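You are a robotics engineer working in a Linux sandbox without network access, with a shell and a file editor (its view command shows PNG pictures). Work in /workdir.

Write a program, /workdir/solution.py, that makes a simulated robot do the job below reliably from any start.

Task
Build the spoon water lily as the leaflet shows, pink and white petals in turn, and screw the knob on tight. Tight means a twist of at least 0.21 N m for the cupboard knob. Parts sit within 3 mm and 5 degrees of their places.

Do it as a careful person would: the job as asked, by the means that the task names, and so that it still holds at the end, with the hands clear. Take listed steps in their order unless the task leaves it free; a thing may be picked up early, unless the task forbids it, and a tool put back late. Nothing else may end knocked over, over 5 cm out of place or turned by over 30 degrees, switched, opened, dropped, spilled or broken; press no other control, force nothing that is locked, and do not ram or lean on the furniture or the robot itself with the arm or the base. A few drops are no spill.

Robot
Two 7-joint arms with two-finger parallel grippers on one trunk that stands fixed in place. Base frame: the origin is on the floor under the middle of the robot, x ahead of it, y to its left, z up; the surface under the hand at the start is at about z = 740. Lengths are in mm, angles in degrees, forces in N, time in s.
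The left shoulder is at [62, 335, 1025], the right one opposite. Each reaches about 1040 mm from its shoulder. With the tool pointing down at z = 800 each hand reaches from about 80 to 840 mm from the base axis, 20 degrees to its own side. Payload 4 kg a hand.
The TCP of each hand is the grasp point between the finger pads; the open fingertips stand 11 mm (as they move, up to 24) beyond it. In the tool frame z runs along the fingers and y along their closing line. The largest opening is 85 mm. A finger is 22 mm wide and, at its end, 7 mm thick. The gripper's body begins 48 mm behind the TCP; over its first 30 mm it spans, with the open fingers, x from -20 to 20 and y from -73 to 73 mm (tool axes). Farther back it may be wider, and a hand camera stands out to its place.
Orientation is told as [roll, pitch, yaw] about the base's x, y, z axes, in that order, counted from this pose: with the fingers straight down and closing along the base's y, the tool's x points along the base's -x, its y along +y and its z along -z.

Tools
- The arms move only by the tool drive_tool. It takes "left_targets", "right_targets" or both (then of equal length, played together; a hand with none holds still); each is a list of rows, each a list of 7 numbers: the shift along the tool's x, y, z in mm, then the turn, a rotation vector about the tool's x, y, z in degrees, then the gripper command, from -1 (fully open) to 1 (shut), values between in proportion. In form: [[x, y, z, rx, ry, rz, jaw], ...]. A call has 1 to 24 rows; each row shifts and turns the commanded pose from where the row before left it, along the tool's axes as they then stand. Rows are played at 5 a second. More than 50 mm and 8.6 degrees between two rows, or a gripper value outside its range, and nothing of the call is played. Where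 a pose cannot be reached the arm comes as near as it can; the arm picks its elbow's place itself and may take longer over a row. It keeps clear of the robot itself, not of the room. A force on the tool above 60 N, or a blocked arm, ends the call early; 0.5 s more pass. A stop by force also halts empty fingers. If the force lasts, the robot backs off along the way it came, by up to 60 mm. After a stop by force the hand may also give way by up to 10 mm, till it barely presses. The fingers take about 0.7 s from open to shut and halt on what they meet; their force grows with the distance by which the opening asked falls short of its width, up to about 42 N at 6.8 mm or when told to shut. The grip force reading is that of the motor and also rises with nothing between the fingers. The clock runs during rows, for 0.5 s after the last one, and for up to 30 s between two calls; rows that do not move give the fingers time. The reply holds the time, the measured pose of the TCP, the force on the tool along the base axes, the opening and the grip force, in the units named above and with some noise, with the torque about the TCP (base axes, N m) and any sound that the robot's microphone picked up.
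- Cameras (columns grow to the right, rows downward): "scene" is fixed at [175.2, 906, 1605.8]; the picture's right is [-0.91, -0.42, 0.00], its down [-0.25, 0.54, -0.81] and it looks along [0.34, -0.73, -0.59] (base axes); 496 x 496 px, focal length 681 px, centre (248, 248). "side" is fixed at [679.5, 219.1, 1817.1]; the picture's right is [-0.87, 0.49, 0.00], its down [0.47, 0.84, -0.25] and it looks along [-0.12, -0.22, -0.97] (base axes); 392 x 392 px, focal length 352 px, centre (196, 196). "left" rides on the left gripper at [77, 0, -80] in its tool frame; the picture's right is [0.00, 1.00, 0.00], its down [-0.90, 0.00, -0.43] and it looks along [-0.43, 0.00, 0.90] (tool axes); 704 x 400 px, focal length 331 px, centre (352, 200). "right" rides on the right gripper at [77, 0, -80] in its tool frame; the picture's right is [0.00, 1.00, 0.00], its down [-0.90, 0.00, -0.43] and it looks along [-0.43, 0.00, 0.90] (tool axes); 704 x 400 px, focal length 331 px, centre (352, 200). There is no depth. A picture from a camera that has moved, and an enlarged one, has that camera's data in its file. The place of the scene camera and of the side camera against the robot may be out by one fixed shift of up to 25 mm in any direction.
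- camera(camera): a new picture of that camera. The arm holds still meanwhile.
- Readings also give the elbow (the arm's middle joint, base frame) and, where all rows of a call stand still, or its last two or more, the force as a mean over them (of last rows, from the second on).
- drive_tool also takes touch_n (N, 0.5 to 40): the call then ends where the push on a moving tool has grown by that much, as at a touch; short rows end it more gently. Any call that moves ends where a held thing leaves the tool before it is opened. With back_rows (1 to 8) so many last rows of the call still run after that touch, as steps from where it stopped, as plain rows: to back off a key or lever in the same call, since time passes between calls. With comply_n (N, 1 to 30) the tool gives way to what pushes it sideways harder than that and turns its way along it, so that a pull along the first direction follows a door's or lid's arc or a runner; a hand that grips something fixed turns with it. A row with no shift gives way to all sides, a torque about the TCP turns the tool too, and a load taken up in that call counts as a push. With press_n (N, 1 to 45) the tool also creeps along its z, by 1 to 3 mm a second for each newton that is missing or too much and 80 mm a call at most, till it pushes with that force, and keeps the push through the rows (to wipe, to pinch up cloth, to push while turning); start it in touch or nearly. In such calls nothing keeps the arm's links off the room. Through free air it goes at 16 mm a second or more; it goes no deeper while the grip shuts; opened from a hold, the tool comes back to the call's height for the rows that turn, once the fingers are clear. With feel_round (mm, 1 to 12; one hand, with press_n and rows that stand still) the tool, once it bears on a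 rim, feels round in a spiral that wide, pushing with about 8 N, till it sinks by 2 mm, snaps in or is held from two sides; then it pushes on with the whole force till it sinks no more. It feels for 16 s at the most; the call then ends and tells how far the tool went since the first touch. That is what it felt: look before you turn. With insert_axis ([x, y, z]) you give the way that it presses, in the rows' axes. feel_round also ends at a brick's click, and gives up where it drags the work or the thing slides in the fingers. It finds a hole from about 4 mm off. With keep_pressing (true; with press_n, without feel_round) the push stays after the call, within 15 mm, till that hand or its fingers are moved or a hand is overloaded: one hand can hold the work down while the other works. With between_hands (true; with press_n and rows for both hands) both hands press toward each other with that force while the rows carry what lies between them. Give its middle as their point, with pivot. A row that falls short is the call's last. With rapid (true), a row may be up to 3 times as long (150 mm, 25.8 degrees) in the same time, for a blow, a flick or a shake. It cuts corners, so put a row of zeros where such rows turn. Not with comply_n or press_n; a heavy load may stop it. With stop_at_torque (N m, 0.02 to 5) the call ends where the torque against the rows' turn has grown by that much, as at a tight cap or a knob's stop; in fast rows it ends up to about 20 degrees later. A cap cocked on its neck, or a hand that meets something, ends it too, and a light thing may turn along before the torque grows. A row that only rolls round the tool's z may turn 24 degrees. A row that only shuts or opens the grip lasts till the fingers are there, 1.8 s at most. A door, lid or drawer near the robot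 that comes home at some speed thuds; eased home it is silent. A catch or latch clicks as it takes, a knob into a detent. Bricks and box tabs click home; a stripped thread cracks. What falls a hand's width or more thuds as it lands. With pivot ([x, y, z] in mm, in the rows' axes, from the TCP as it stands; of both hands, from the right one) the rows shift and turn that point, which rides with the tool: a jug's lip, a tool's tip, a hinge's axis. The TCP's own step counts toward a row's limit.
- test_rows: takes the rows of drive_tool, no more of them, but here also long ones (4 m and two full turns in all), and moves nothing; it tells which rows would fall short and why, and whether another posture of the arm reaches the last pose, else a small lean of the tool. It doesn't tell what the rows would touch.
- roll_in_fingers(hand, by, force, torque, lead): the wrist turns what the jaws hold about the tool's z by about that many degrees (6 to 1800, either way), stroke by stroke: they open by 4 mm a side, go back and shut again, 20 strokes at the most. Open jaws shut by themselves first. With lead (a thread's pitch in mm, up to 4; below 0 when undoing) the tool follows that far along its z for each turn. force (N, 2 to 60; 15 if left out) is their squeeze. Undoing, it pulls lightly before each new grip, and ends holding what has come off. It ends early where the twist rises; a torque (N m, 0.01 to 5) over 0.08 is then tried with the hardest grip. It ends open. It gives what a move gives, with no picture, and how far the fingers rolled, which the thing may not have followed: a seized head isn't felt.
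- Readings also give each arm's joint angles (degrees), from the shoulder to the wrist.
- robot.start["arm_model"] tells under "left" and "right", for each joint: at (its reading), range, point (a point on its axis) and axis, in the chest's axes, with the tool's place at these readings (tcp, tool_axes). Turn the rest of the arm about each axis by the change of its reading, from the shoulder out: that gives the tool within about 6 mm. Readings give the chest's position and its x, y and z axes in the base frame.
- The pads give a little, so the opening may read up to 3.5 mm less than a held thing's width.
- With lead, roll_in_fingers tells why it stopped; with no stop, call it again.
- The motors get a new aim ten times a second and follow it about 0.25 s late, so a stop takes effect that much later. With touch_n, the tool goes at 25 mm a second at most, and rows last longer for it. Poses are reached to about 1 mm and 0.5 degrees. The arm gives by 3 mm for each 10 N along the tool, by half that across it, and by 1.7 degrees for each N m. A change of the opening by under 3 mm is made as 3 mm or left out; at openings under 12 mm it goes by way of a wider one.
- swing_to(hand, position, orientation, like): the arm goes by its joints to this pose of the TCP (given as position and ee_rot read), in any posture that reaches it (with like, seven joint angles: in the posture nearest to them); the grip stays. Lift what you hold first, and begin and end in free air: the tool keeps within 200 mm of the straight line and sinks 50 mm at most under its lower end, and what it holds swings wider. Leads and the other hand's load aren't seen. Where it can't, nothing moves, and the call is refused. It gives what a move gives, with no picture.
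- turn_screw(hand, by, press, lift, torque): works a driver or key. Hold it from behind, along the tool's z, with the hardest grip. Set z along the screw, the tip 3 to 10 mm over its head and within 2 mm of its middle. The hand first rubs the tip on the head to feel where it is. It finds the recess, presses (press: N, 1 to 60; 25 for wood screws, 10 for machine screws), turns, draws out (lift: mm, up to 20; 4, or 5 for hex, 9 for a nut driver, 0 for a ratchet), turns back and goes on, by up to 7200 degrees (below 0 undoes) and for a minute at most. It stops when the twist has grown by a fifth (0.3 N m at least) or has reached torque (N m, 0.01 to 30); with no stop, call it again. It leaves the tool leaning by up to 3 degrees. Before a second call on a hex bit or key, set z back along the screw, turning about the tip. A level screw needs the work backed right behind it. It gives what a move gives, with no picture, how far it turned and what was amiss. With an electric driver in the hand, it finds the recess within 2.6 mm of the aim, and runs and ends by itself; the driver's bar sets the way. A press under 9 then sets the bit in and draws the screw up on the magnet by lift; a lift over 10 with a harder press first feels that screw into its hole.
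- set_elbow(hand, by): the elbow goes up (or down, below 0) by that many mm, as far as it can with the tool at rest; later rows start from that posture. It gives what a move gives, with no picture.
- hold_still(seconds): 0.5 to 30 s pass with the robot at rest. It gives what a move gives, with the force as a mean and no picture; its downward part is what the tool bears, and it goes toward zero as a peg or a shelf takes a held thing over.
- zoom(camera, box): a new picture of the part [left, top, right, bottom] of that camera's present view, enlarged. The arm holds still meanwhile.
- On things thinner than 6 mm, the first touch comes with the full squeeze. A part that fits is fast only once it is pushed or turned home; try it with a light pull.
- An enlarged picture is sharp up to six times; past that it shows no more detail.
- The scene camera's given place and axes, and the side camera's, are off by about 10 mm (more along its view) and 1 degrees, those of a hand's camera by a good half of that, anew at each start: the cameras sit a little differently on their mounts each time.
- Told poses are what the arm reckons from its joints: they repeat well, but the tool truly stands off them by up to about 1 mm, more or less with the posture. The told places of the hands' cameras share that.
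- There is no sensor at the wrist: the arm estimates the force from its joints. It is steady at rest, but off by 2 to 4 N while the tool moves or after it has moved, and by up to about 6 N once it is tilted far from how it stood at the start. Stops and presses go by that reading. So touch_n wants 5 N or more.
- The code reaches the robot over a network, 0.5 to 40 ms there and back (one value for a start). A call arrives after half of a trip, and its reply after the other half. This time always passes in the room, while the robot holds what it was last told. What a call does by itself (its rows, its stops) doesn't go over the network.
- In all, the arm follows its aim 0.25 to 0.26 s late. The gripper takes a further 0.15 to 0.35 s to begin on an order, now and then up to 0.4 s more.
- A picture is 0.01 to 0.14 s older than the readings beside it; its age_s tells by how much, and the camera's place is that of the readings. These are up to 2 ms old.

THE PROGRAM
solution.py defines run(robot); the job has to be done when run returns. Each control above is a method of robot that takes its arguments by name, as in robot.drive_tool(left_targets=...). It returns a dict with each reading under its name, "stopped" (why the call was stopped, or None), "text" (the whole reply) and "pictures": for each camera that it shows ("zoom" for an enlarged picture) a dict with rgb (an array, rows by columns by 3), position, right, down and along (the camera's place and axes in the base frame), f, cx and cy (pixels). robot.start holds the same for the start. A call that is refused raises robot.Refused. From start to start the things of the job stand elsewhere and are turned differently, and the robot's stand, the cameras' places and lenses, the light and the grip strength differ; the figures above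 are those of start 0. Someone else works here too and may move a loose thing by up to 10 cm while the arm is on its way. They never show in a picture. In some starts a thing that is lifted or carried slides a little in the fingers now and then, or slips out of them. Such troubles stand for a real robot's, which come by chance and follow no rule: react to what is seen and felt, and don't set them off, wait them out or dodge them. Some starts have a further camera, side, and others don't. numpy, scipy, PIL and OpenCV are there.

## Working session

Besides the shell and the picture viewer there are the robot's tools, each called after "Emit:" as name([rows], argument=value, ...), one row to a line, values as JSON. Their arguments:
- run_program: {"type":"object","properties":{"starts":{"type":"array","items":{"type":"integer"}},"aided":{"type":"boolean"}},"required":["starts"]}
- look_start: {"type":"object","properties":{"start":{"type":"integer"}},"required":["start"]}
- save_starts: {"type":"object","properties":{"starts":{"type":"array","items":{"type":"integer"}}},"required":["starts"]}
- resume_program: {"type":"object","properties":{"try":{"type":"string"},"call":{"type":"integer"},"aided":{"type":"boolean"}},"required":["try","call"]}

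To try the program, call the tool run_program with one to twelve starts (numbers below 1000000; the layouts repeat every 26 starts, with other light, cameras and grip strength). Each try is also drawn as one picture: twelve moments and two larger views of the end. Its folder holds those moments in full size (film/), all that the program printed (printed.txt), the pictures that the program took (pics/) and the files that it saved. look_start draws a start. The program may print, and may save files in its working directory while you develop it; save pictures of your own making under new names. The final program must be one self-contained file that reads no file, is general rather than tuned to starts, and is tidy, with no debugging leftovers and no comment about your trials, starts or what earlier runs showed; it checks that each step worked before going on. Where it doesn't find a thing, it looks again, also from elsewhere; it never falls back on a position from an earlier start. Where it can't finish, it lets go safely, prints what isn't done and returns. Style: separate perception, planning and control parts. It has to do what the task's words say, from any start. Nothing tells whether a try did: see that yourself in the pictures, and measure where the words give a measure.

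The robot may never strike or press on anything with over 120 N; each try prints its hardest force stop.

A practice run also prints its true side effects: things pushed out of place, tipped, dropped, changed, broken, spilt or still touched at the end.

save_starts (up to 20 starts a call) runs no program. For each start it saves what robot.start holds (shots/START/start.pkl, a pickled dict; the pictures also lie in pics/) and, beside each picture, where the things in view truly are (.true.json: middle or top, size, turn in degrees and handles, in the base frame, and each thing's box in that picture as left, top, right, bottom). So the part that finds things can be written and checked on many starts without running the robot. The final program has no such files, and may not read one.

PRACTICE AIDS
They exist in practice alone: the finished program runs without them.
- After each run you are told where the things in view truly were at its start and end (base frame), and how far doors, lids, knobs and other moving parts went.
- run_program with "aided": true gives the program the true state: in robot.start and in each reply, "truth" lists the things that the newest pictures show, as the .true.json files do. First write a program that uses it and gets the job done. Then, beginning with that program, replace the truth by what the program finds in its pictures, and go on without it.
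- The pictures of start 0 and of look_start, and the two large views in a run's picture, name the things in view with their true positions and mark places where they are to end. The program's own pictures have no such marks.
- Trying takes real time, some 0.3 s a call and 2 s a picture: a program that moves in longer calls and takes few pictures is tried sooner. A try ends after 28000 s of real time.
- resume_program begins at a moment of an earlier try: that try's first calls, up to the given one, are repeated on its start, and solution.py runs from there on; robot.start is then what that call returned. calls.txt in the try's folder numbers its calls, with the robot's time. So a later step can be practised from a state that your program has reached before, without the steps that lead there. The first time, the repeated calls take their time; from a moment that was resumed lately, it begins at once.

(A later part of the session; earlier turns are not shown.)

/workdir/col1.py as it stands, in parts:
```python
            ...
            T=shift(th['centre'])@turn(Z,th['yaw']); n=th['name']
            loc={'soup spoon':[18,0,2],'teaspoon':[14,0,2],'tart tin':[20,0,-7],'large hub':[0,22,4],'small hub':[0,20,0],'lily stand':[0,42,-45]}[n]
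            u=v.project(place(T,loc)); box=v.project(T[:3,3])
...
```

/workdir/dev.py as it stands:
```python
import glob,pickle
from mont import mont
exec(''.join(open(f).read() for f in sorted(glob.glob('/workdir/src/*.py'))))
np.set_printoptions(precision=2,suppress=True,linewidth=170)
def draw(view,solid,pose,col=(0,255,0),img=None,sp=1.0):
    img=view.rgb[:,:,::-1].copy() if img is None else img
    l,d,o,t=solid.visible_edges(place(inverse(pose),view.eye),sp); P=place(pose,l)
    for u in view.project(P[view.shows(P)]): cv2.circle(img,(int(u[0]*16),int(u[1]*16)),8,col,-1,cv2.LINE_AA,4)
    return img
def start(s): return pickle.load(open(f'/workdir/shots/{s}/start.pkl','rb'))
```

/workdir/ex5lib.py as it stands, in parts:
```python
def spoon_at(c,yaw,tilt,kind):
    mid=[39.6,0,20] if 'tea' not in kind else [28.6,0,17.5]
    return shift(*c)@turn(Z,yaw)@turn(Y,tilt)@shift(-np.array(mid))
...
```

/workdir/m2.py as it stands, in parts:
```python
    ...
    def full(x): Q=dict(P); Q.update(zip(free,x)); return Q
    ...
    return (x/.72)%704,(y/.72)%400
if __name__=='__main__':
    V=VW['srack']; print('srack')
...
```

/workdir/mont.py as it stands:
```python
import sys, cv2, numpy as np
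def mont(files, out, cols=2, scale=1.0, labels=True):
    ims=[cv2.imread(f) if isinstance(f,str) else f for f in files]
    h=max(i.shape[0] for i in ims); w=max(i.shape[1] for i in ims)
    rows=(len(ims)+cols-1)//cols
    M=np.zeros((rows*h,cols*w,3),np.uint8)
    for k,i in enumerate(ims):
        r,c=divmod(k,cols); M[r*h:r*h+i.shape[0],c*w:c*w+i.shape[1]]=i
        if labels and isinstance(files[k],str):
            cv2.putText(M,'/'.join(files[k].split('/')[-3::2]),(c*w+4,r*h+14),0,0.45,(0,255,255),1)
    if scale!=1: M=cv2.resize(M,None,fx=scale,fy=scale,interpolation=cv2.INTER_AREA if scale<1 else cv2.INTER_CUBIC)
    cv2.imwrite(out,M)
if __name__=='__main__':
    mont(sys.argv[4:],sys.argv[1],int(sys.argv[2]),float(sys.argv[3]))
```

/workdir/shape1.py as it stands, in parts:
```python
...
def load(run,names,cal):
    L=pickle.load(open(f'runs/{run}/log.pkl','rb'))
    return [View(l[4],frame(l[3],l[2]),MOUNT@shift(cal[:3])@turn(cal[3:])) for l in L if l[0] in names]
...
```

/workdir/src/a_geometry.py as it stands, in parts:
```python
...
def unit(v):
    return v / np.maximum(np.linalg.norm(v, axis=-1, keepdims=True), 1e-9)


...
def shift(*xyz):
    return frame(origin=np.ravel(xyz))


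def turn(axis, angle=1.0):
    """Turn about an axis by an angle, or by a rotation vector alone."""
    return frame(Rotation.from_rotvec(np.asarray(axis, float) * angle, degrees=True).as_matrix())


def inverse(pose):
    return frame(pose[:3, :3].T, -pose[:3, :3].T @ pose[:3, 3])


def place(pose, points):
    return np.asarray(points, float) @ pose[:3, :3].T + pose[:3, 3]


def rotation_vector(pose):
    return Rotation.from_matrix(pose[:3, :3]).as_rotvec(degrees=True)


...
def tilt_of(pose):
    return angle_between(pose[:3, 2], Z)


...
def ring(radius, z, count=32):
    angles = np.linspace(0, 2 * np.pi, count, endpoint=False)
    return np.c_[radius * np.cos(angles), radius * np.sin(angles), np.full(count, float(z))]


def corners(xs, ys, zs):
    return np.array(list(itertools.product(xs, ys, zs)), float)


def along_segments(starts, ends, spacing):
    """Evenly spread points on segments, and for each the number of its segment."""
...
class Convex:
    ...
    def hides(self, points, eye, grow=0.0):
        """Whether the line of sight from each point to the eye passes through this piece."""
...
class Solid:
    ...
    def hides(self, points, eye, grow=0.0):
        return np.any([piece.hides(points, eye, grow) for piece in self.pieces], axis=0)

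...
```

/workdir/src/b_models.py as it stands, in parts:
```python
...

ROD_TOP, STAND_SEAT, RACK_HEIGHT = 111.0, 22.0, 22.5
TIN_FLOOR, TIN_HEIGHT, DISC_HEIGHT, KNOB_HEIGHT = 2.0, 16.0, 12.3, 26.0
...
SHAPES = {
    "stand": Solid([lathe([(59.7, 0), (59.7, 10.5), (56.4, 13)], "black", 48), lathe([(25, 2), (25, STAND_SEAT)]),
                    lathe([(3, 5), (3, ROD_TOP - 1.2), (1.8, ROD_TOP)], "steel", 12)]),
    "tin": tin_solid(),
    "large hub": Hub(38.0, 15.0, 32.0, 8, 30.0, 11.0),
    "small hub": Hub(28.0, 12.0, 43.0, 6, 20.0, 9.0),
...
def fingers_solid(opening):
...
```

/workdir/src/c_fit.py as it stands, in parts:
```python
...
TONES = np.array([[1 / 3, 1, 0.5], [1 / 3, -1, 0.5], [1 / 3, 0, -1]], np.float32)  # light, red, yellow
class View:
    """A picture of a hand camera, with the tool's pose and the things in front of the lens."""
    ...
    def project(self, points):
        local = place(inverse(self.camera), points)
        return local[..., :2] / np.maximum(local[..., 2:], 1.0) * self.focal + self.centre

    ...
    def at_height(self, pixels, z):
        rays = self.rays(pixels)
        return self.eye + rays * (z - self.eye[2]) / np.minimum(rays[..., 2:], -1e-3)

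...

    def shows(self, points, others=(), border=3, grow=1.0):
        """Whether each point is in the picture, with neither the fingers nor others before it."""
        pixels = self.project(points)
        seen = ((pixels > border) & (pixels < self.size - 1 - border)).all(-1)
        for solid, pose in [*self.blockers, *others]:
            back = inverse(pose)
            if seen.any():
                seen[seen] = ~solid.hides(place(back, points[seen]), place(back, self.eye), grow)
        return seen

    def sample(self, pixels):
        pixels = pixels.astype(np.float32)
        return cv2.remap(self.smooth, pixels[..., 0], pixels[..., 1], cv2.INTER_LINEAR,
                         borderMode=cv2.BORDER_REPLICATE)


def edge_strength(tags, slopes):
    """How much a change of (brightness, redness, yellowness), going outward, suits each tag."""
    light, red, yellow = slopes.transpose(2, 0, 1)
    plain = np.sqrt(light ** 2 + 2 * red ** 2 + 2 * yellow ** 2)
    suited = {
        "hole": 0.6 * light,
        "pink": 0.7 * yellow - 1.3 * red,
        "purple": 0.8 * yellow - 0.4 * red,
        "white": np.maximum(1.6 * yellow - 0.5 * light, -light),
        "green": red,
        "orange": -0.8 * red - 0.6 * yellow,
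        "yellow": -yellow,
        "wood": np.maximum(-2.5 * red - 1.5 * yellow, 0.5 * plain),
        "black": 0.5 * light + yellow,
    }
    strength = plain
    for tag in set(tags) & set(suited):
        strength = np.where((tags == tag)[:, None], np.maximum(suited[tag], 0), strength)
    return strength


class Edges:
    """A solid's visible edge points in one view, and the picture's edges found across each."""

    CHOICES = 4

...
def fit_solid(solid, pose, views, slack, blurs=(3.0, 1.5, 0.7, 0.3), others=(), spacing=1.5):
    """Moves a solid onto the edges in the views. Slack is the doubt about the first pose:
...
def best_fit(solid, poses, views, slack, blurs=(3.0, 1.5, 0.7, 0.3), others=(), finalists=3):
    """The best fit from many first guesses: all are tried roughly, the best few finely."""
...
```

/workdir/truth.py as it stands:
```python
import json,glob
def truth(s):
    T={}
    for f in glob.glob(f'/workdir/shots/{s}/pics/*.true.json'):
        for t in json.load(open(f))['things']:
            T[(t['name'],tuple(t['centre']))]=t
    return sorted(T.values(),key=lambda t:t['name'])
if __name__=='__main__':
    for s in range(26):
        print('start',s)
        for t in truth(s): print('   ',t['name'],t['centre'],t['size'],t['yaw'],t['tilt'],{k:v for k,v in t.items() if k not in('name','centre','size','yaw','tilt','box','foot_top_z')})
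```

```bash
cd /workdir && cat > src/d_find.py <<'E'


# ======================================================================================
# Perception: finding the things on the table
# ======================================================================================

@dataclass
class Looks:
    """How a kind of thing shows from above and how it may lie."""
    count: int
    contrast: tuple             # the mix of light, red and yellow in which it stands out
    outline: tuple              # length and breadth
    red: tuple                  # its tones against the table's: least and most
    yellow: tuple
    period: float = 360.0       # the turn after which it looks the same
    rests: tuple = ((0, 0),)    # pitch, and height over the table


SPOON_RESTS = ((25, 0), (5, 15), (193.5, 0))
LOOKS = {
    "stand": Looks(1, (-0.5, 0, -1), (119, 119), (-0.35, 0.1), (-0.7, -0.08), 10),
    "long rack": Looks(1, (-0.2, 0, -1), (80, 230), (-0.3, 0.1), (-0.6, -0.05), 180),
    "short rack": Looks(1, (-0.2, 0, -1), (80, 146), (-0.3, 0.1), (-0.6, -0.05), 180),
    "tin": Looks(1, (0, -1, 0), (112, 112), (-2.0, -0.25), (-0.6, 0.4), 18),
    "large hub": Looks(1, (0, 2.5, 1.5), (76, 76), (0.03, 0.45), (-0.1, 0.5), 45),
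    "small hub": Looks(1, (0, 2.5, 1.5), (56, 56), (0.03, 0.45), (-0.1, 0.5), 60),
    "disc": Looks(1, (0, 0, 1), (52, 52), (-0.2, 0.25), (0.2, 3.0), 10),
    "knob": Looks(1, (0, 0.8, 0.6), (32, 32), (0.1, 1.5), (0.1, 3.0), 45),
    "pink spoon": Looks(4, (0, 1.3, -0.7), (55, 38), (0.12, 1.0), (-0.6, -0.05), rests=SPOON_RESTS),
    "white spoon": Looks(4, (0.5, 0, -1.6), (55, 38), (-0.25, 0.06), (-0.6, -0.05), rests=SPOON_RESTS),
    "teaspoon": Looks(6, (0, 0.4, -0.8), (41, 28), (0.03, 0.9), (-1.8, -0.35), rests=SPOON_RESTS),
}


@dataclass(eq=False)
class Thing:
    kind: str
    pose: np.ndarray
    score: float = 0.0

    @property
    def solid(self):
        return SHAPES[self.kind]

    @property
    def points(self):
        return place(self.pose, self.solid.points)

    @property
    def middle(self):
        return place(self.pose, self.solid.middle)


class Grid:
    """Square cells over the table."""

    def __init__(self, low, high, cell):
        self.low, self.cell = np.array(low, float), cell
        self.shape = tuple(np.ceil((high - self.low) / cell).astype(int))

    def points(self, z):
        cells = np.indices(self.shape).transpose(1, 2, 0)
        return np.dstack([self.low + (cells + 0.5) * self.cell, np.full(self.shape, z)])

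    def cells(self, points):
        return np.clip(((points[..., :2] - self.low) / self.cell).astype(int), 0, np.array(self.shape) - 1)


class TopView:
    """The changes of tone that some views show, redrawn as from straight above."""

    CELL, HEIGHT = 2.0, TABLE + 12

    def __init__(self, views):
        rim = np.vstack([view.at_height(corners(*zip((0, 0), view.size), [0])[:, :2], self.HEIGHT) for view in views])
        low, high = np.clip([rim.min(0)[:2], rim.max(0)[:2]], *ROOM)
        self.points = Grid(low, high + self.CELL, self.CELL).points(self.HEIGHT)
        total, count = 0.0, 1e-6
        for view in views:
            seen = view.frames(self.points)[..., None]
            tones = view.tones(self.points) - view.table_tones
            total, count = total + tones * seen, count + seen
        tones = cv2.GaussianBlur((total / count).astype(np.float32), (0, 0), 0.8)
        self.slopes = np.gradient(tones, axis=(0, 1))

    def match(self, contrast, line, angles, most):
        """The best places and turns for a line that has more of the contrast on its left."""
        field = np.stack([slope @ np.float32(contrast) for slope in self.slopes])
        field /= np.sqrt((field ** 2).sum(0) + 0.03 ** 2)
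        responses = []
        for angle in angles:
            turned = place(turn(Z, angle), line) / self.CELL
            spots, index = along_segments(turned[:-1], turned[1:], 0.5)
            inward = np.cross(Z, unit(np.diff(turned, axis=0)))[index] / len(index)
            reach = int(np.abs(spots).max()) + 2
            kernels = np.zeros((2 * reach + 1, 2 * reach + 1, 3), np.float32)
            np.add.at(kernels, tuple((spots[:, :2].round().astype(int) + reach).T), inward)
            responses.append(sum(cv2.filter2D(field[k], -1, kernels[..., k], borderType=cv2.BORDER_CONSTANT)
                                 for k in (0, 1)))
        best, which = np.max(responses, axis=0), np.argmax(responses, axis=0)
        peaks = np.argwhere((best == cv2.dilate(best, np.ones((21, 21), np.uint8))) & (best > 0.3))
        peaks = sorted(map(tuple, peaks), key=lambda cell: -best[cell])[:most]
        return [(self.points[cell], angles[which[cell]], best[cell]) for cell in peaks]

    def spot(self, kind):
        looks = LOOKS[kind]
        if "rack" in kind:
            line, angles = corners([-1, 1], [-1, 1], [0])[[0, 2, 3, 1, 0]], range(0, 180, 4)
        else:
            line, angles = ring(1, 0)[[*range(32), 0]], range(0, 180, 15 if "spoon" in kind else 180)
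        return self.match(looks.contrast, line * [*looks.outline, 0] / 2, angles, looks.count + 3)


def centre_of(kind):
    """The point of a thing that lies in the middle of its outline."""
    solid = SHAPES[kind]
    return solid.bowl[:3, 3] if isinstance(solid, Spoon) else solid.middle * [1, 1, 0] + 12 * Z


def lying_poses(kind, view, point, angle):
    """The ways in which a thing may lie so that the view shows it at that point."""
    looks, solid = LOOKS[kind], SHAPES[kind]
    turns = np.arange(0, looks.period, 180 if looks.period >= 180 else 15)
    poses = []
    for (pitch, height), extra in itertools.product(looks.rests, turns):
        pose = turn(Z, angle + extra) @ turn(Y, pitch)
        pose = shift(0, 0, TABLE + height - place(pose, solid.points)[:, 2].min()) @ pose
        centre = place(pose, centre_of(kind))
        poses.append(shift(view.at_height(view.project(point), centre[2]) - centre) @ pose)
    return poses


def tones_against_table(kind, pose, view):
    inside = ring(1, 0, 16) * [*LOOKS[kind].outline, 0] * 0.3 + centre_of(kind)
    return np.median(view.tones(place(pose, inside)[None])[0], axis=0) - view.table_tones
E
python - <<'E'
s=open('/workdir/src/c_fit.py').read()
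s=s.replace('''    def shows(self, points, others=(), border=3, grow=1.0):
        """Whether each point is in the picture, with neither the fingers nor others before it."""
        pixels = self.project(points)
        seen = ((pixels > border) & (pixels < self.size - 1 - border)).all(-1)
''','''    def frames(self, points):
        pixels = self.project(points)
        return ((pixels > 3) & (pixels < self.size - 4)).all(-1)

    def shows(self, points, others=(), grow=1.0):
        """Whether each point is in the picture, with neither the fingers nor others before it."""
        seen = self.frames(points)
''')
s=s.replace('''                         borderMode=cv2.BORDER_REPLICATE)

''','''                         borderMode=cv2.BORDER_REPLICATE)

    def tones(self, points):
        """Light, red and yellow at rows and columns of points."""
        return np.log(self.sample(self.project(points))) @ TONES

    @functools.cached_property
    def table_tones(self):
        """The wooden table is the largest of the yellowish areas."""
        tones = np.log(self.smooth[::8, ::8]).reshape(-1, 3) @ TONES
        order = np.argsort(tones[:, 2])
        return np.median(tones[order[int(0.55 * len(order)):int(0.9 * len(order))]], axis=0)


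def sharpened(picture, tiles):
    """One large picture from enlargements of the parts of a picture, with the brightness of that."""
    side = round(len(tiles) ** 0.5)
    height, width = np.array(picture["rgb"].shape[:2]) // side
    rows = [[] for _ in range(side)]
    for (row, column), tile in zip(itertools.product(range(side), repeat=2), tiles):
        part = picture["rgb"][row * height:(row + 1) * height, column * width:(column + 1) * width]
        levels = np.linspace(1, 99, 25)
        rows[row].append(np.dstack([np.interp(tile["rgb"][..., k], [0, *np.percentile(tile["rgb"][..., k], levels), 255],
                                              [0, *np.percentile(part[..., k], levels), 255]) for k in range(3)]))
    return {"rgb": np.vstack([np.hstack(row) for row in rows]).round().astype(np.uint8),
            **{key: picture[key] * side for key in ("f", "cx", "cy")}}

''',1)
open('/workdir/src/c_fit.py','w').write(s)
s=open('/workdir/src/b_models.py').read()
s=s.replace('''ROD_TOP, STAND_SEAT''','''TABLE = 740.0
ROOM = np.array([[100.0, -900.0], [1100.0, 900.0]])
ROD_TOP, STAND_SEAT''',1)
open('/workdir/src/b_models.py','w').write(s)
E
cat > sv.py <<'E'
from dev import *
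from truth import truth
import time
C=pickle.load(open('v/cal.pkl','rb'))
def views(s):
    V=[]
    for l in pickle.load(open(f'runs/021_start{s}/log.pkl','rb')):
        if l[0]=='station':
            p=sharpened(l[2],l[5]); p={'rgb':cv2.resize(p['rgb'],(1408,800),interpolation=cv2.INTER_AREA),**{k:p[k]*2/3 for k in('f','cx','cy')}}
            V.append(View(p,l[3],C[s,l[1]],[(fingers_solid(round(l[4])),l[3])]))
    return V
E
cat > s5.py <<'E'
from sv import *
ims=[]
for s in(0,2,4,9,11,21):
    V=views(s); t=time.time(); top=TopView(V)
    M=top.match((0,0,-1),np.array([[0,210,0],[0,-210,0.]]),range(-40,41,2),6)
    print(s,[(p[:2],a,round(float(r),2)) for p,a,r in M])
    G=[shift(p[0],p[1],740)@turn(Z,a)@shift(0,d,0) for p,a,r in M for d in(-30,0,30)]
    f=best_fit(SHAPES['leaflet'],G,V,[15,30,3,.5,2,4],(10,5,3,2)); print('   ',f.pose[:3,3],rotation_vector(f.pose),round(f.score,2),f.count,'%.1fs'%(time.time()-t),[v.table_tones for v in V][:4])
    ims+=[cv2.resize(draw(v,SHAPES['leaflet'],f.pose,sp=1),None,fx=.5,fy=.5,interpolation=cv2.INTER_AREA) for v in(V[2],V[5])]
mont(ims,'v/a.png',3,.66)
E
python s5.py
```

```text
0 [(array([968.69, 533.2 ]), 0, 0.93), (array([ 768.69, -104.8 ]), 2, 0.81), (array([ 970.69, -486.8 ]), 0, 0.81), (array([ 768.69, -170.8 ]), 0, 0.75), (array([516.69, 581.2 ]), 0, 0.55), (array([476.69, 565.2 ]), -4, 0.52)]
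    [ 771.66 -104.02  738.87] [ 0.11 -0.33  1.32] 0.84 139 2.0s [array([4.85, 0.14, 0.28], dtype=float32), array([4.83, 0.13, 0.27], dtype=float32), array([4.96, 0.12, 0.25], dtype=float32), array([4.95, 0.11, 0.24], dtype=float32)]
2 [(array([970.59, 545.17]), 0, 0.94), (array([760.59, -66.83]), 0, 0.85), (array([ 968.59, -430.83]), 0, 0.77), (array([554.59, 177.17]), -8, 0.57), (array([474.59, 559.17]), -4, 0.53), (array([ 596.59, -202.83]), -2, 0.53)]
    [762.86 -65.45 738.71] [ 0.02 -0.06  0.78] 0.84 131 1.8s [array([5.01, 0.15, 0.31], dtype=float32), array([4.91, 0.16, 0.36], dtype=float32), array([4.92, 0.15, 0.35], dtype=float32), array([5.02, 0.14, 0.32], dtype=float32)]
4 [(array([972.41, 549.82]), 0, 0.91), (array([768.41, -52.18]), -2, 0.8), (array([ 968.41, -426.18]), 0, 0.74), (array([ 968.41, -470.18]), 0, 0.73), (array([476.41, 571.82]), -4, 0.54), (array([322.41, 393.82]), -4, 0.52)]
    [772.45 -49.18 737.87] [ 0.02 -0.51 -2.52] 0.84 142 1.7s [array([4.97, 0.15, 0.31], dtype=float32), array([4.82, 0.13, 0.32], dtype=float32), array([5.06, 0.13, 0.31], dtype=float32), array([5.06, 0.12, 0.28], dtype=float32)]
9 [(array([967.89, 546.57]), 0, 0.91), (array([781.89, -55.43]), 0, 0.88), (array([ 969.89, -483.43]), 0, 0.74), (array([ 969.89, -447.43]), 0, 0.72), (array([ 649.89, -413.43]), 0, 0.57), (array([233.89, 134.57]), -2, 0.53)]
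    [784.94 -53.47 738.24] [ 0.11 -0.54  0.31] 0.84 119 1.6s [array([5.04, 0.09, 0.24], dtype=float32), array([5.18, 0.1 , 0.25], dtype=float32), array([5.19, 0.1 , 0.24], dtype=float32), array([5.27, 0.09, 0.22], dtype=float32)]
11 [(array([1019.74,  546.2 ]), 0, 0.93), (array([245.74, 522.2 ]), 0, 0.91), (array([1019.74, -325.8 ]), 0, 0.82), (array([827.74,  68.2 ]), -2, 0.71), (array([637.74, 232.2 ]), 0, 0.63), (array([491.74, 202.2 ]), -2, 0.6)]
    [833.49  69.53 738.34] [-0.08 -0.49 -2.43] 0.83 110 1.7s [array([5.07, 0.22, 0.45], dtype=float32), array([5.12, 0.14, 0.36], dtype=float32), array([5.11, 0.15, 0.38], dtype=float32), array([5.19, 0.14, 0.35], dtype=float32)]
21 [(array([968.77, 587.36]), 0, 0.93), (array([776.77, -50.64]), 0, 0.82), (array([ 968.77, -482.64]), 0, 0.72), (array([ 968.77, -446.64]), 0, 0.71), (array([ 776.77, -138.64]), 0, 0.7), (array([ 232.77, -208.64]), -4, 0.56)]
    [780.33 -49.46 738.02] [-0.   -0.7   0.08] 0.85 131 1.8s [array([4.85, 0.17, 0.37], dtype=float32), array([5.21, 0.16, 0.31], dtype=float32), array([5.13, 0.16, 0.32], dtype=float32), array([5.14, 0.15, 0.3 ], dtype=float32)]
```

View /workdir/v/a.png

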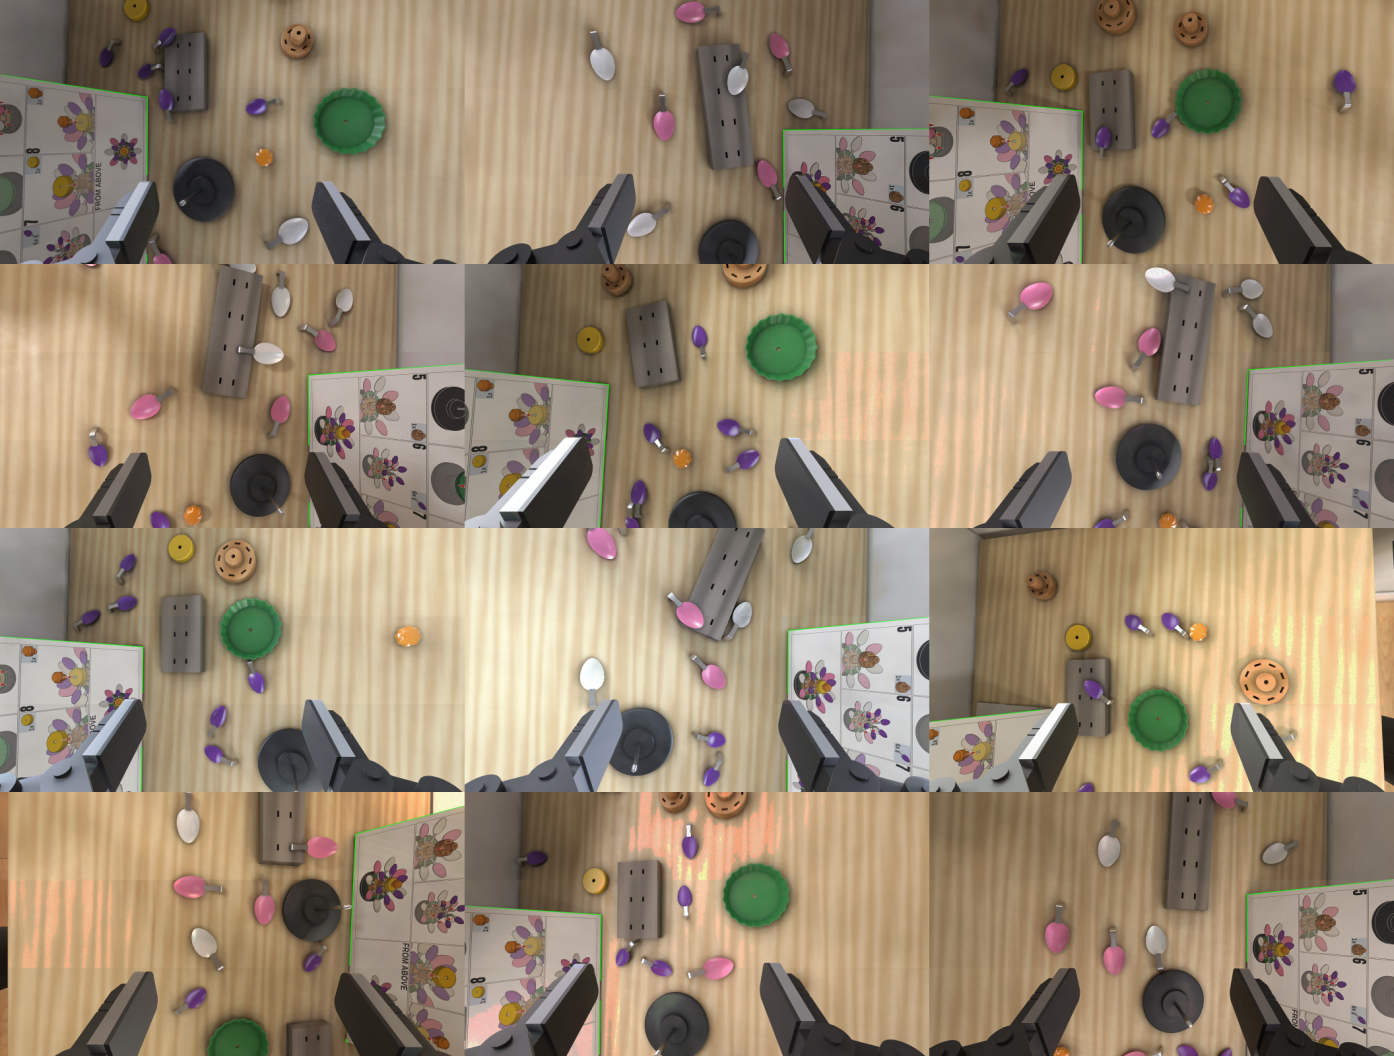

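```bash
cd /workdir && python - <<'E'
s=open('/workdir/src/c_fit.py').read()
a=s.index('def sharpened'); b=s.index('def edge_strength')
s=s[:a]+'''def sharpened(picture, tiles):
    """One large picture from enlargements of the parts of a picture, lit as that picture is."""
    side = round(len(tiles) ** 0.5)
    rough = cv2.resize(picture["rgb"], None, fx=side, fy=side).astype(np.float32)
    parts = [part for row in np.vsplit(rough, side) for part in np.hsplit(row, side)]
    for part, tile in zip(parts, tiles):
        fine = tile["rgb"].astype(np.float32)
        part[:] = fine * (cv2.GaussianBlur(part, (0, 0), 8) + 1) / (cv2.GaussianBlur(fine, (0, 0), 8) + 1)
    return {"rgb": np.clip(rough, 0, 255).astype(np.uint8), **{key: picture[key] * side for key in ("f", "cx", "cy")}}


'''+s[b:]
open('/workdir/src/c_fit.py','w').write(s)
E
cat > s6.py <<'E'
from sv import *
import sys
def leaflet(V):
    M=TopView(V).match((0,0,-1),np.array([[0,210,0],[0,-210,0.]]),range(-40,41,2),6)
    G=[shift(p[0],p[1],740)@turn(Z,a)@shift(0,d,0) for p,a,r in M for d in(-30,0,30)]
    return best_fit(SHAPES['leaflet'],G,V,[15,30,3,.5,2,4],(10,5,3,2)).pose
R=[]
for s in(0,2,4,9,11,21):
    V=views(s); t=time.time(); Lf=[(SHAPES['leaflet'],leaflet(V))]
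    for i,v in enumerate(V):
        top=TopView([v])
        for kind in LOOKS:
            for p,a,r in top.spot(kind):
                if not v.shows(p[None],Lf)[0]: continue
                G=lying_poses(kind,v,p,a); c=tones_against_table(kind,G[0],v)
                sp='spoon' in kind
                f=best_fit(SHAPES[kind],G,[v],[5,5,8,8,12,10] if sp else [5,5,1.5,1,1,8],(3,1.5,.8,.5),Lf)
                R.append((s,i,kind,r,c,f))
    print(s,'%.1fs'%(time.time()-t),flush=True)
pickle.dump([(s,i,k,r,c,f.pose,f.score,f.count,f.shares) for s,i,k,r,c,f in R],open('v/R.pkl','wb'))
E
python s6.py; cat > s7.py <<'E'
from dev import *
R=pickle.load(open('v/R.pkl','rb'))
for kind in LOOKS:
    L=LOOKS[kind]; Q=[r for r in R if r[2]==kind]
    ok=lambda c:L.red[0]<c[1]<L.red[1] and L.yellow[0]<c[2]<L.yellow[1]
    A=sorted([r for r in Q if ok(r[4])],key=lambda r:-r[6]); B=sorted([r for r in Q if not ok(r[4])],key=lambda r:-r[6])
    print(kind,'| colour ok:',' '.join('%d'%(100*r[6]) for r in A),'| not:',' '.join('%d'%(100*r[6]) for r in B[:8]))
    G=np.array([[r[3],*r[4]] for r in A if r[6]>.6]); print('     resp,tones min',G.min(0),'max',G.max(0))
E
python s7.py
```

```text
0 22.3s
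2 21.9s
4 23.0s
9 21.2s
11 21.9s
21 20.8s
stand | colour ok: 83 83 82 81 81 81 81 80 79 79 79 79 78 78 78 78 74 73 26 25 25 25 23 21 21 21 20 20 19 18 18 18 18 18 18 17 17 17 16 16 16 15 15 15 15 15 15 15 14 14 14 14 14 14 14 14 14 14 14 13 13 13 13 13 13 13 13 13 12 12 11 11 11 11 9 9 9 | not: 35 34 33 33 33 32 32 31
     resp,tones min [ 0.5  -1.19 -0.14 -0.32] max [ 0.98 -0.56 -0.11 -0.28]
long rack | colour ok: 82 81 80 78 78 77 76 76 74 72 72 71 41 37 28 25 23 23 23 22 22 22 21 21 21 20 19 19 19 19 18 18 18 17 17 17 17 17 17 16 16 16 16 16 15 15 15 15 14 14 14 14 14 13 13 13 13 13 13 12 12 12 12 11 11 10 9 7 1 | not: 66 64 64 63 59 43 19 14
     resp,tones min [ 0.46 -0.51 -0.08 -0.22] max [ 0.63 -0.23 -0.05 -0.17]
short rack | colour ok: 83 83 82 78 78 67 62 58 57 57 57 55 54 54 53 53 51 51 51 51 51 50 49 48 45 45 45 42 40 38 35 30 29 28 27 27 26 26 24 22 21 21 21 21 20 19 19 19 17 17 17 16 16 15 15 15 15 14 13 12 11 9 8 8 8 8 1 | not: 63 62 57 46 46 44 22 16
     resp,tones min [ 0.43 -0.53 -0.08 -0.22] max [ 0.64 -0.35 -0.04 -0.16]
tin | colour ok: 64 62 62 61 60 60 60 59 59 54 53 | not: 31 28 27 26 26 25 24 23
     resp,tones min [ 0.55 -0.81 -0.71 -0.12] max [ 0.97 -0.62 -0.66 -0.1 ]
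large hub | colour ok: 84 83 83 83 83 83 83 83 83 81 81 25 24 24 24 21 21 21 21 19 19 19 18 17 17 17 17 17 16 15 15 15 15 15 14 13 13 12 12 12 11 11 11 11 10 10 | not: 27 20 20 18 18 18 18 17
     resp,tones min [ 0.54 -0.45  0.12  0.15] max [ 0.97 -0.04  0.17  0.21]
small hub | colour ok: 83 83 83 82 82 82 82 81 80 80 79 34 32 32 31 31 31 29 29 28 28 28 27 26 26 26 25 23 20 19 19 18 13 9 8 | not: 30 26 26 25 25 25 25 24
     resp,tones min [ 0.66 -0.89  0.14  0.08] max [ 0.99 -0.23  0.2   0.28]
disc | colour ok: 83 81 80 80 80 79 79 79 77 44 42 41 39 38 35 34 34 21 17 | not: 71 51 50 48 47 46 44 39
     resp,tones min [ 0.76 -0.59  0.01  0.27] max [ 0.96 -0.09  0.08  0.88]
knob | colour ok: 78 76 76 76 75 75 74 73 73 72 70 70 35 30 30 30 30 29 28 28 28 28 28 28 27 27 27 27 27 27 27 25 24 21 19 14 | not: 33 33 32 31 31 30 30 30
     resp,tones min [ 0.86 -0.44  0.23  0.53] max [ 0.96 -0.04  0.32  0.77]
pink spoon | colour ok: 83 83 83 83 83 83 82 82 82 82 82 82 81 81 81 81 81 81 81 81 80 80 80 80 79 79 79 79 79 79 78 78 78 78 77 77 77 76 76 76 75 75 75 75 75 74 73 71 68 55 53 50 48 44 42 37 37 | not: 68 60 60 58 58 54 54 54
     resp,tones min [ 0.71 -0.44  0.33 -0.32] max [ 0.97  0.1   0.42 -0.23]
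white spoon | colour ok: 83 83 83 83 83 82 82 82 82 82 81 81 80 80 80 80 80 80 79 79 79 79 79 79 78 78 78 77 77 77 76 76 76 76 76 75 75 75 75 74 74 72 72 71 70 56 54 51 50 46 43 42 41 41 39 38 37 37 37 37 36 36 36 35 35 35 34 34 34 34 34 34 33 32 32 32 32 31 31 30 30 30 28 27 26 25 24 20 18 | not: 83 83 83 83 83 83 82 82
     resp,tones min [ 0.8  -0.2  -0.14 -0.31] max [ 0.98  0.32 -0.09 -0.22]
teaspoon | colour ok: 83 83 83 83 82 82 82 81 81 81 81 80 80 80 80 80 80 79 79 79 79 79 79 79 78 78 78 78 78 77 77 77 77 77 77 77 76 76 76 76 76 75 75 75 75 75 75 75 75 74 74 74 74 74 73 73 73 73 72 71 71 71 71 70 70 69 65 63 62 61 56 50 | not: 63 63 60 57 51 50 48 48
     resp,tones min [ 0.72 -1.18  0.1  -0.81] max [ 0.98 -0.18  0.33 -0.6 ]
```

```bash
cd /workdir && python - <<'E'
s=open('/workdir/src/d_find.py').read()
a=s.index('def tones_against_table')
s=s[:a]+'''def has_colour(kind, pose, view):
    looks = LOOKS[kind]
    inside = ring(1, 0, 16) * [*looks.outline, 0] * 0.3 + centre_of(kind)
    _, red, yellow = np.median(view.tones(place(pose, inside)[None])[0], axis=0) - view.table_tones
    return looks.red[0] < red < looks.red[1] and looks.yellow[0] < yellow < looks.yellow[1]


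def as_obstacles(things):
    return [(thing.solid, thing.pose) for thing in things]


def lying_slack(kind):
    return [5, 5, 8, 8, 12, 10] if "spoon" in kind else [5, 5, 1.5, 1, 1, 8]


def sightings(view, kinds, known):
    """Loose things of these kinds in a view, other than the known things."""
    top, found = TopView([view]), []
    for kind in kinds:
        for point, angle in top.spot(kind):
            guesses = lying_poses(kind, view, point, angle)
            centre = place(guesses[0], centre_of(kind))
            covers = [thing for thing in known if "rack" not in thing.kind or "rack" in kind]
            taken = any(thing.solid.hides(place(inverse(thing.pose), [centre - 30 * unit(view.eye - centre)]),
                                          place(inverse(thing.pose), view.eye))[0] for thing in covers)
            if not taken and view.shows(centre[None])[0] and has_colour(kind, guesses[0], view):
                fit = best_fit(SHAPES[kind], guesses, [view], lying_slack(kind), (3, 1.5, 0.8, 0.5),
                               as_obstacles(covers))
                thing = Thing(kind, fit.pose, fit.score)
                if fit.score > FOUND and -8 < thing.points[:, 2].min() - TABLE < RACK_HEIGHT + 12:
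                    found.append(thing)
    return found


def same_place(a, b):
    """Whether two sightings must be of one thing."""
    if ("rack" in a.kind) != ("rack" in b.kind):
        return False
    gap = np.linalg.norm((place(a.pose, centre_of(a.kind)) - place(b.pose, centre_of(b.kind)))[:2])
    return gap < 0.35 * (LOOKS[a.kind].outline[1] + LOOKS[b.kind].outline[1])


def merged(found, views, known):
    """One thing for each group of sightings, fitted to all views at once."""
    groups = []
    for thing in sorted(found, key=lambda thing: -thing.score):
        group = next((group for group in groups if same_place(group[0], thing)), None)
        if group is None:
            groups.append([thing])
        elif group[0].kind == thing.kind:
            group.append(thing)
    things = []
    for group in groups:
        kind, others = group[0].kind, known + [other[0] for other in groups if other is not group]
        fit = best_fit(SHAPES[kind], [thing.pose for thing in group],
                       [view for view in views if view.frames(group[0].points).any()],
                       lying_slack(kind), (3, 2, 1.5, 1), as_obstacles(others))
        things.append(Thing(kind, fit.pose, group[0].score))
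    return things


def find_leaflet(views):
    edge = np.array([[0.0, 210, 0], [0, -210, 0]])
    guesses = [shift(*point[:2], TABLE) @ turn(Z, angle) @ shift(0, aside, 0)
               for point, angle in TopView(views).match((0, 0, -1), edge, range(-40, 41, 2), 6)
               for aside in (-30, 0, 30)]
    fit = guesses and best_fit(SHAPES["leaflet"], guesses, views, [15, 30, 3, 0.5, 2, 4], (10, 5, 3, 2))
    return [Thing("leaflet", fit.pose, fit.score)] if fit and fit.score > FOUND else []


def largest_patch(mask):
    _, labels, stats, _ = cv2.connectedComponentsWithStats(mask.astype(np.uint8))
    return labels == 1 + stats[1:, cv2.CC_STAT_AREA].argmax()


def opened(mask, size):
    return cv2.morphologyEx(mask.astype(np.uint8), cv2.MORPH_OPEN, np.ones((size, size), np.uint8)) > 0


class Ground:
    """The bare table, and how high walls and unknown things may stand on it."""

    TALLEST, WALL = 200, 1000

    def __init__(self, views, things):
        self.grid = Grid(*ROOM, 5.0)
        points = self.grid.points(TABLE)
        self.bare = largest_patch(opened(self.seen_bare(views, points), 3))
        edges = ConvexHull(points[self.bare][:, :2]).equations
        beyond = points[..., :2] @ edges[:, :2].T + edges[:, 2]
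        doubtful = ~self.bare & (beyond.max(2) < -15)
        doubtful[doubtful] = np.any([view.shows(points[doubtful], as_obstacles(things), 8.0) for view in views], axis=0)
        unknown = opened(doubtful, 3)
        self.heights = np.zeros(self.grid.shape, np.float32)
        for height in range(10, self.TALLEST + 1, 10):
            self.heights[unknown] = height
            unknown &= ~self.seen_bare(views, points + height * Z)
        self.heights[(beyond[..., edges[:, 2] < -450] > 0).any(2)] = self.WALL

    @staticmethod
    def seen_bare(views, points):
        """Whether in some view the line of sight through each point ends on the table."""
        bare = np.zeros(points.shape[:2], bool)
        for view in views:
            light, red, yellow = (view.tones(points) - view.table_tones).transpose(2, 0, 1)
            wooden = (np.abs(red) < 0.1) & (-0.12 < yellow) & (yellow < 0.22) & (light > -1.2)
            bare |= view.frames(points) & wooden
        return bare
'''
s=s.replace("return [(self.points[cell], angles[which[cell]], best[cell]) for cell in peaks]","return [(self.points[cell], angles[which[cell]]) for cell in peaks]")
s=s.replace("SPOON_RESTS = (","FOUND = 0.5                     # the least score of a fit that counts as a find\nSPOON_RESTS = (",1)
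open('/workdir/src/d_find.py','w').write(s)
E
cat > s8.py <<'E'
from sv import *
import sys
NM={'lily stand':'stand','tart tin':'tin'}
def report(s,things):
    print(s,{k:sum(t.kind==k for t in things) for k in LOOKS if sum(t.kind==k for t in things)!=LOOKS[k].count},'low',[(t.kind,round(t.score,2),t.middle.round()) for t in things if t.score<.65 and t.kind!='tin'])
    E=[]
    for t in truth(s):
        c=np.array(t['centre']); mid=lambda th:place(th.pose,[39.6,0,20] if th.kind.endswith(' spoon') else [28.6,0,17.5] if th.kind=='teaspoon' else th.solid.middle)
        th=min(things,key=lambda th:np.linalg.norm(mid(th)-c)); d=mid(th)-c; E.append([*d,tilt_of(th.pose)-t['tilt']])
        if np.abs(E[-1]).max()>4.5: print('    ',t['name'],c,t['tilt'],th.kind,np.array(E[-1]))
    print('   mean',np.mean(E,0),'sd',np.std(E,0))
if __name__=='__main__':
  ims=[]
  for s in(0,2,4,9,11,21):
    V=views(s); t=time.time(); Lf=find_leaflet(V)
    T=merged([x for v in V for x in sightings(v,LOOKS,Lf)],V,Lf); t1=time.time()-t
    G=Ground(V,T+Lf); report(s,T); print('   %.1fs %.1fs'%(t1,time.time()-t))
    im=np.dstack([G.bare*90,np.minimum(G.heights,255),(G.heights>500)*255]).astype(np.uint8)
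    im=cv2.resize(im,None,fx=2,fy=2,interpolation=cv2.INTER_NEAREST)
    for th in T+Lf: cv2.polylines(im,[cv2.convexHull(((th.points[:,:2]-ROOM[0])/2.5)[:,::-1].astype(np.int32))],True,(255,255,255))
    ims.append(im[::-1,::-1])
  mont(ims,'v/a.png',2,1)
E
python s8.py
```

```text
0 {'short rack': 0, 'white spoon': 3} low []
     soup spoon [822. 147. 743.] 23 pink spoon [-63.3  113.82   0.75   1.29]
     teaspoon [ 768. -370.  742.] 30 teaspoon [-7.88  6.22 15.    1.48]
   mean [-4.44  7.79  1.87  0.43] sd [15.34 27.42  3.55  1.27]
   19.0s 20.1s
2 {'white spoon': 5} low [('white spoon', 0.5, array([ 730., -253.,  753.]))]
     soup spoon [605. 354. 743.] 23 white spoon [  3.1   -0.57  18.65 149.92]
   mean [ 0.29 -0.12  2.02  9.6 ] sd [ 1.11  0.52  4.4  36.24]
   20.7s 21.7s
4 {'teaspoon': 7} low [('teaspoon', 0.57, array([684., -58., 772.]))]
     soup spoon [402. -43. 743.] 23 white spoon [ 0.5  -0.05  6.11 -0.28]
   mean [0.81 0.83 0.97 0.26] sd [1.18 0.66 1.71 1.03]
   19.9s 20.9s
9 {} low []
   mean [-0.36  0.19  1.14 -0.49] sd [0.73 0.49 0.81 1.13]
   19.2s 20.2s
11 {'teaspoon': 7} low [('teaspoon', 0.51, array([ 738., -196.,  746.]))]
     soup spoon [510. 283. 743.] 23 white spoon [  0.66  -4.25  17.94 154.08]
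     soup spoon [588. 480. 743.] 23 white spoon [  3.07   2.59  19.64 151.12]
     soup spoon [732. 235. 767.] 4 pink spoon [ -1.33   0.3   17.29 150.6 ]
   mean [ 0.48 -0.19  4.39 28.24] sd [ 1.01  1.39  6.74 59.43]
   21.2s 22.2s
21 {'short rack': 0} low []
     soup spoon [556. 427. 743.] 23 white spoon [  2.53   0.76  19.27 152.46]
     soup spoon [417.  93. 743.] 23 pink spoon [  2.15  -4.55  20.89 142.72]
   mean [-0.04 -0.15  2.85 18.13] sd [ 1.1   1.38  6.63 48.99]
   19.0s 20.1s
```

View /workdir/v/a.png

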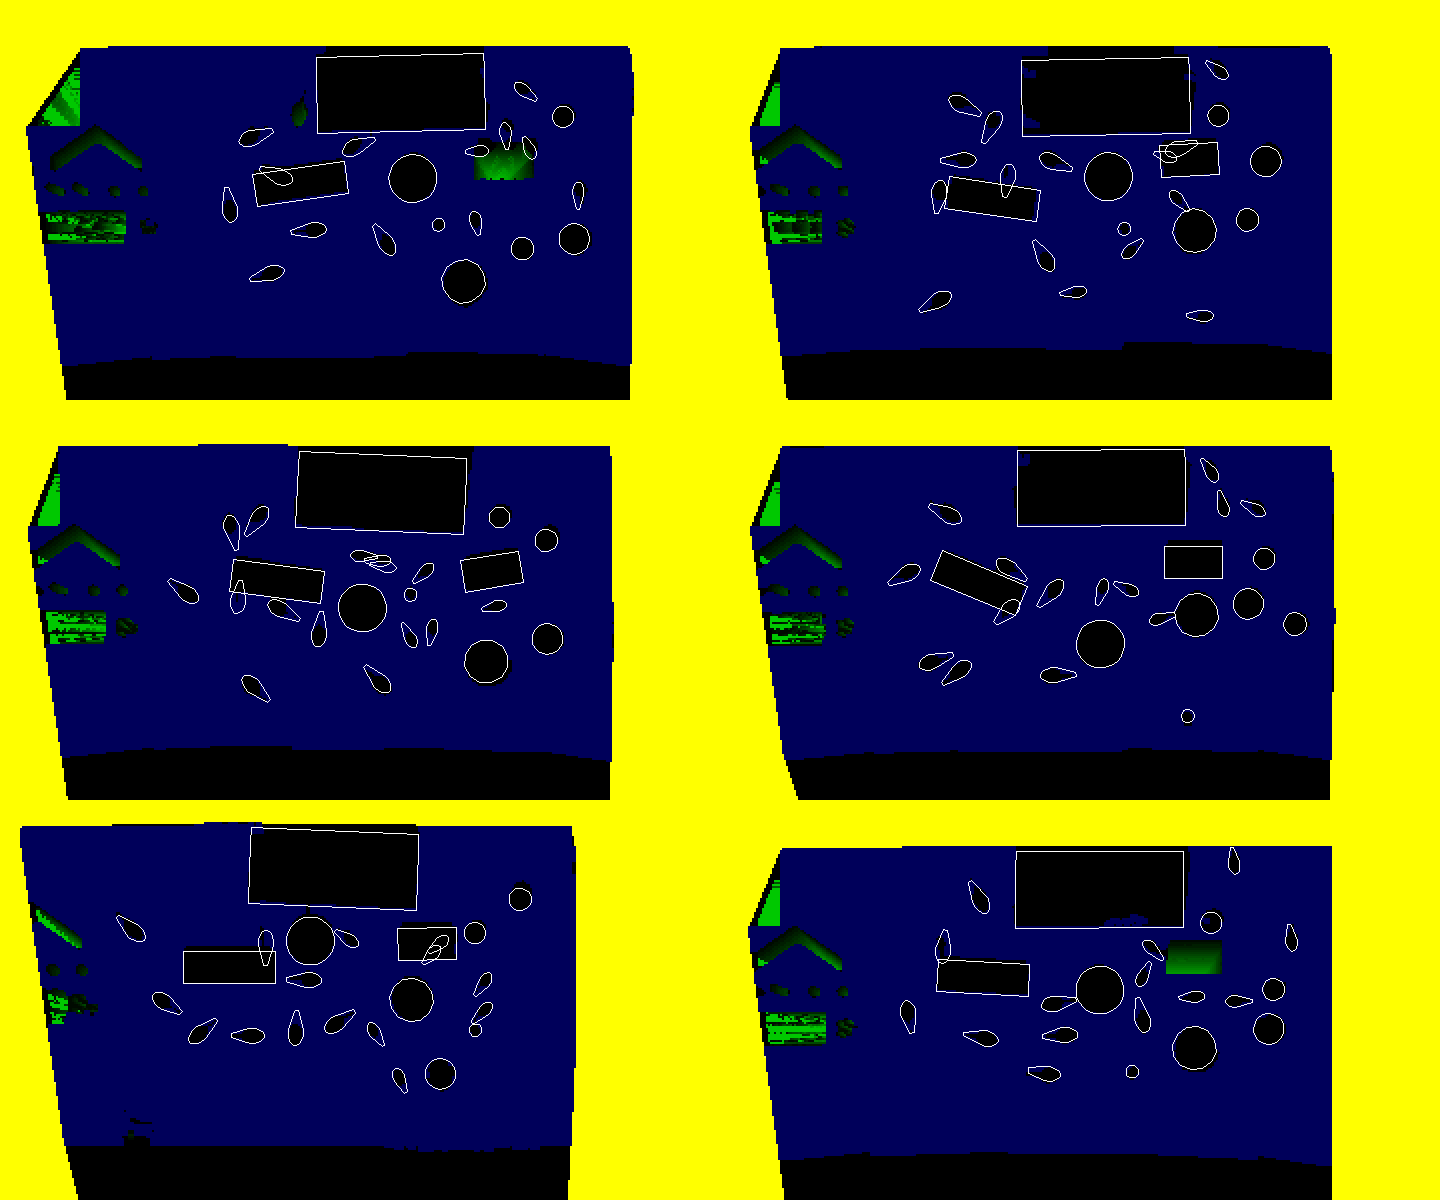

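```bash
cd /workdir && cat > s9.py <<'E'
from s8 import *
exec(open('ex5lib.py').read())
for s,c in((2,[605,354]),(11,[510,283]),(11,[588,480]),(11,[732,235]),(21,[556,427]),(21,[417,93]),(4,[584,-336]),(0,[822,147]),(21,None)):
    V=views(s); t=[t for t in truth(s) if (t['centre'][:2]==c if c else t['tilt']>100)][0]
    P=spoon_at(t['centre'],t['yaw'],t['tilt'] if t['tilt']<90 else 193,t['name'])
    for i,v in enumerate(V):
        kinds=['teaspoon'] if 'tea' in t['name'] else ['white spoon','pink spoon']
        p=place(P,centre_of(kinds[0]))
        if t['tilt']>100: p=np.array(t['centre'])+[0,0,-5]+8*np.array([np.cos(np.radians(t['yaw'])),np.sin(np.radians(t['yaw'])),0])
        if not v.shows(p[None])[0]: continue
        for k in kinds:
            sp=[(q,a) for q,a in TopView([v]).spot(k) if np.linalg.norm((q-p)[:2])<25]
            if not sp: print(s,c,i,k,'not spotted'); continue
            G=lying_poses(k,v,*sp[0])
            if not has_colour(k,G[0],v): 
                if s==0: print(s,c,i,k,'colour',v.tones(p[None,None])-v.table_tones)
                continue
            F=[fit_solid(SHAPES[k],g,[v],lying_slack(k),(3,1.5,.8,.5,.3)) for g in G]
            up=max(F[:4],key=lambda f:f.score); dn=max(F[4:],key=lambda f:f.score)
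            print(s,c,i,k,*['| %.2f n%d tilt %.0f low %.0f steel %.2f'%(f.score,f.count,tilt_of(f.pose),place(f.pose,SHAPES[k].points)[:,2].min()-740,f.shares.get('steel',0)) for f in(up,dn)])
for s in(0,21):
    V=views(s)
    for i in(1,2):
        v=V[i]
        for p,a in TopView([v]).spot('short rack'):
            G=lying_poses('short rack',v,p,a); f=best_fit(SHAPES['short rack'],G,[v],lying_slack('rack'),(3,1.5,.8,.5)); print(s,i,p,a,has_colour('short rack',G[0],v),round(f.score,2))
E
python s9.py
```

```text
2 [605, 354] 0 white spoon | 0.76 n243 tilt 22 low 4 steel 0.75 | 0.75 n254 tilt 171 low 6 steel 0.75
2 [605, 354] 0 pink spoon not spotted
2 [605, 354] 4 white spoon | 0.78 n236 tilt 22 low 2 steel 0.81 | 0.77 n244 tilt 174 low 7 steel 0.78
2 [605, 354] 4 pink spoon not spotted
11 [510, 283] 4 white spoon | 0.81 n227 tilt 2 low -17 steel 0.84 | 0.81 n222 tilt 179 low 11 steel 0.81
11 [510, 283] 4 pink spoon not spotted
11 [510, 283] 5 white spoon | 0.83 n209 tilt 20 low 4 steel 0.84 | 0.84 n185 tilt 174 low 11 steel 0.85
11 [510, 283] 5 pink spoon not spotted
11 [588, 480] 0 white spoon | 0.79 n239 tilt 22 low 5 steel 0.77 | 0.78 n227 tilt 169 low 7 steel 0.75
11 [588, 480] 4 white spoon | 0.50 n234 tilt 26 low -1 steel 0.24 | 0.50 n240 tilt 166 low 5 steel 0.34
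11 [588, 480] 4 pink spoon not spotted
11 [732, 235] 4 pink spoon not spotted
11 [732, 235] 5 pink spoon | 0.74 n242 tilt 5 low 5 steel 0.66 | 0.67 n231 tilt 143 low 0 steel 0.81
21 [556, 427] 0 white spoon | 0.79 n211 tilt 8 low -18 steel 0.84 | 0.79 n227 tilt 171 low 8 steel 0.76
21 [556, 427] 4 white spoon | 0.76 n230 tilt 17 low -30 steel 0.83 | 0.49 n243 tilt 141 low -7 steel 0.18
21 [417, 93] 5 pink spoon | 0.80 n193 tilt 15 low -21 steel 0.85 | 0.75 n240 tilt 169 low 2 steel 0.69
4 [584, -336] 1 teaspoon | 0.75 n172 tilt 13 low -23 steel 0.67 | 0.74 n189 tilt 166 low -0 steel 0.64
4 [584, -336] 2 teaspoon | 0.73 n186 tilt 12 low -18 steel 0.62 | 0.74 n182 tilt 168 low 2 steel 0.63
0 [822, 147] 5 white spoon not spotted
0 [822, 147] 5 pink spoon not spotted
21 None 1 teaspoon | 0.69 n180 tilt 11 low -20 steel 0.68 | 0.77 n191 tilt 166 low -0 steel 0.72
21 None 2 teaspoon | 0.68 n188 tilt 12 low -21 steel 0.51 | 0.73 n162 tilt 166 low -6 steel 0.72
0 1 [ 374.69 -294.8   752.  ] 92 True 0.19
0 1 [ 624.69 -710.8   752.  ] 84 True 0.15
0 1 [ 412.69 -302.8   752.  ] 40 True 0.21
0 1 [ 564.69 -702.8   752.  ] 80 True 0.14
0 2 [838.24 -16.64 752.  ] 96 True 0.19
0 2 [ 810.24 -250.64  752.  ] 0 True 0.28
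0 2 [406.24 -88.64 752.  ] 20 True 0.16
0 2 [1042.24 -504.64  752.  ] 84 True 0.15
21 1 [ 258.77 -650.64  752.  ] 80 True 0.08
21 1 [ 668.77 -276.64  752.  ] 92 True 0.15
21 1 [ 458.77 -290.64  752.  ] 92 False 0.28
21 1 [ 428.77 -326.64  752.  ] 16 True 0.14
21 2 [1026.3    -6.03  752.  ] 92 True 0.0
21 2 [422.3  -92.03 752.  ] 16 True 0.12
21 2 [ 924.3  -122.03  752.  ] 140 True 0.23
21 2 [846.3  -54.03 752.  ] 140 True 0.21
```

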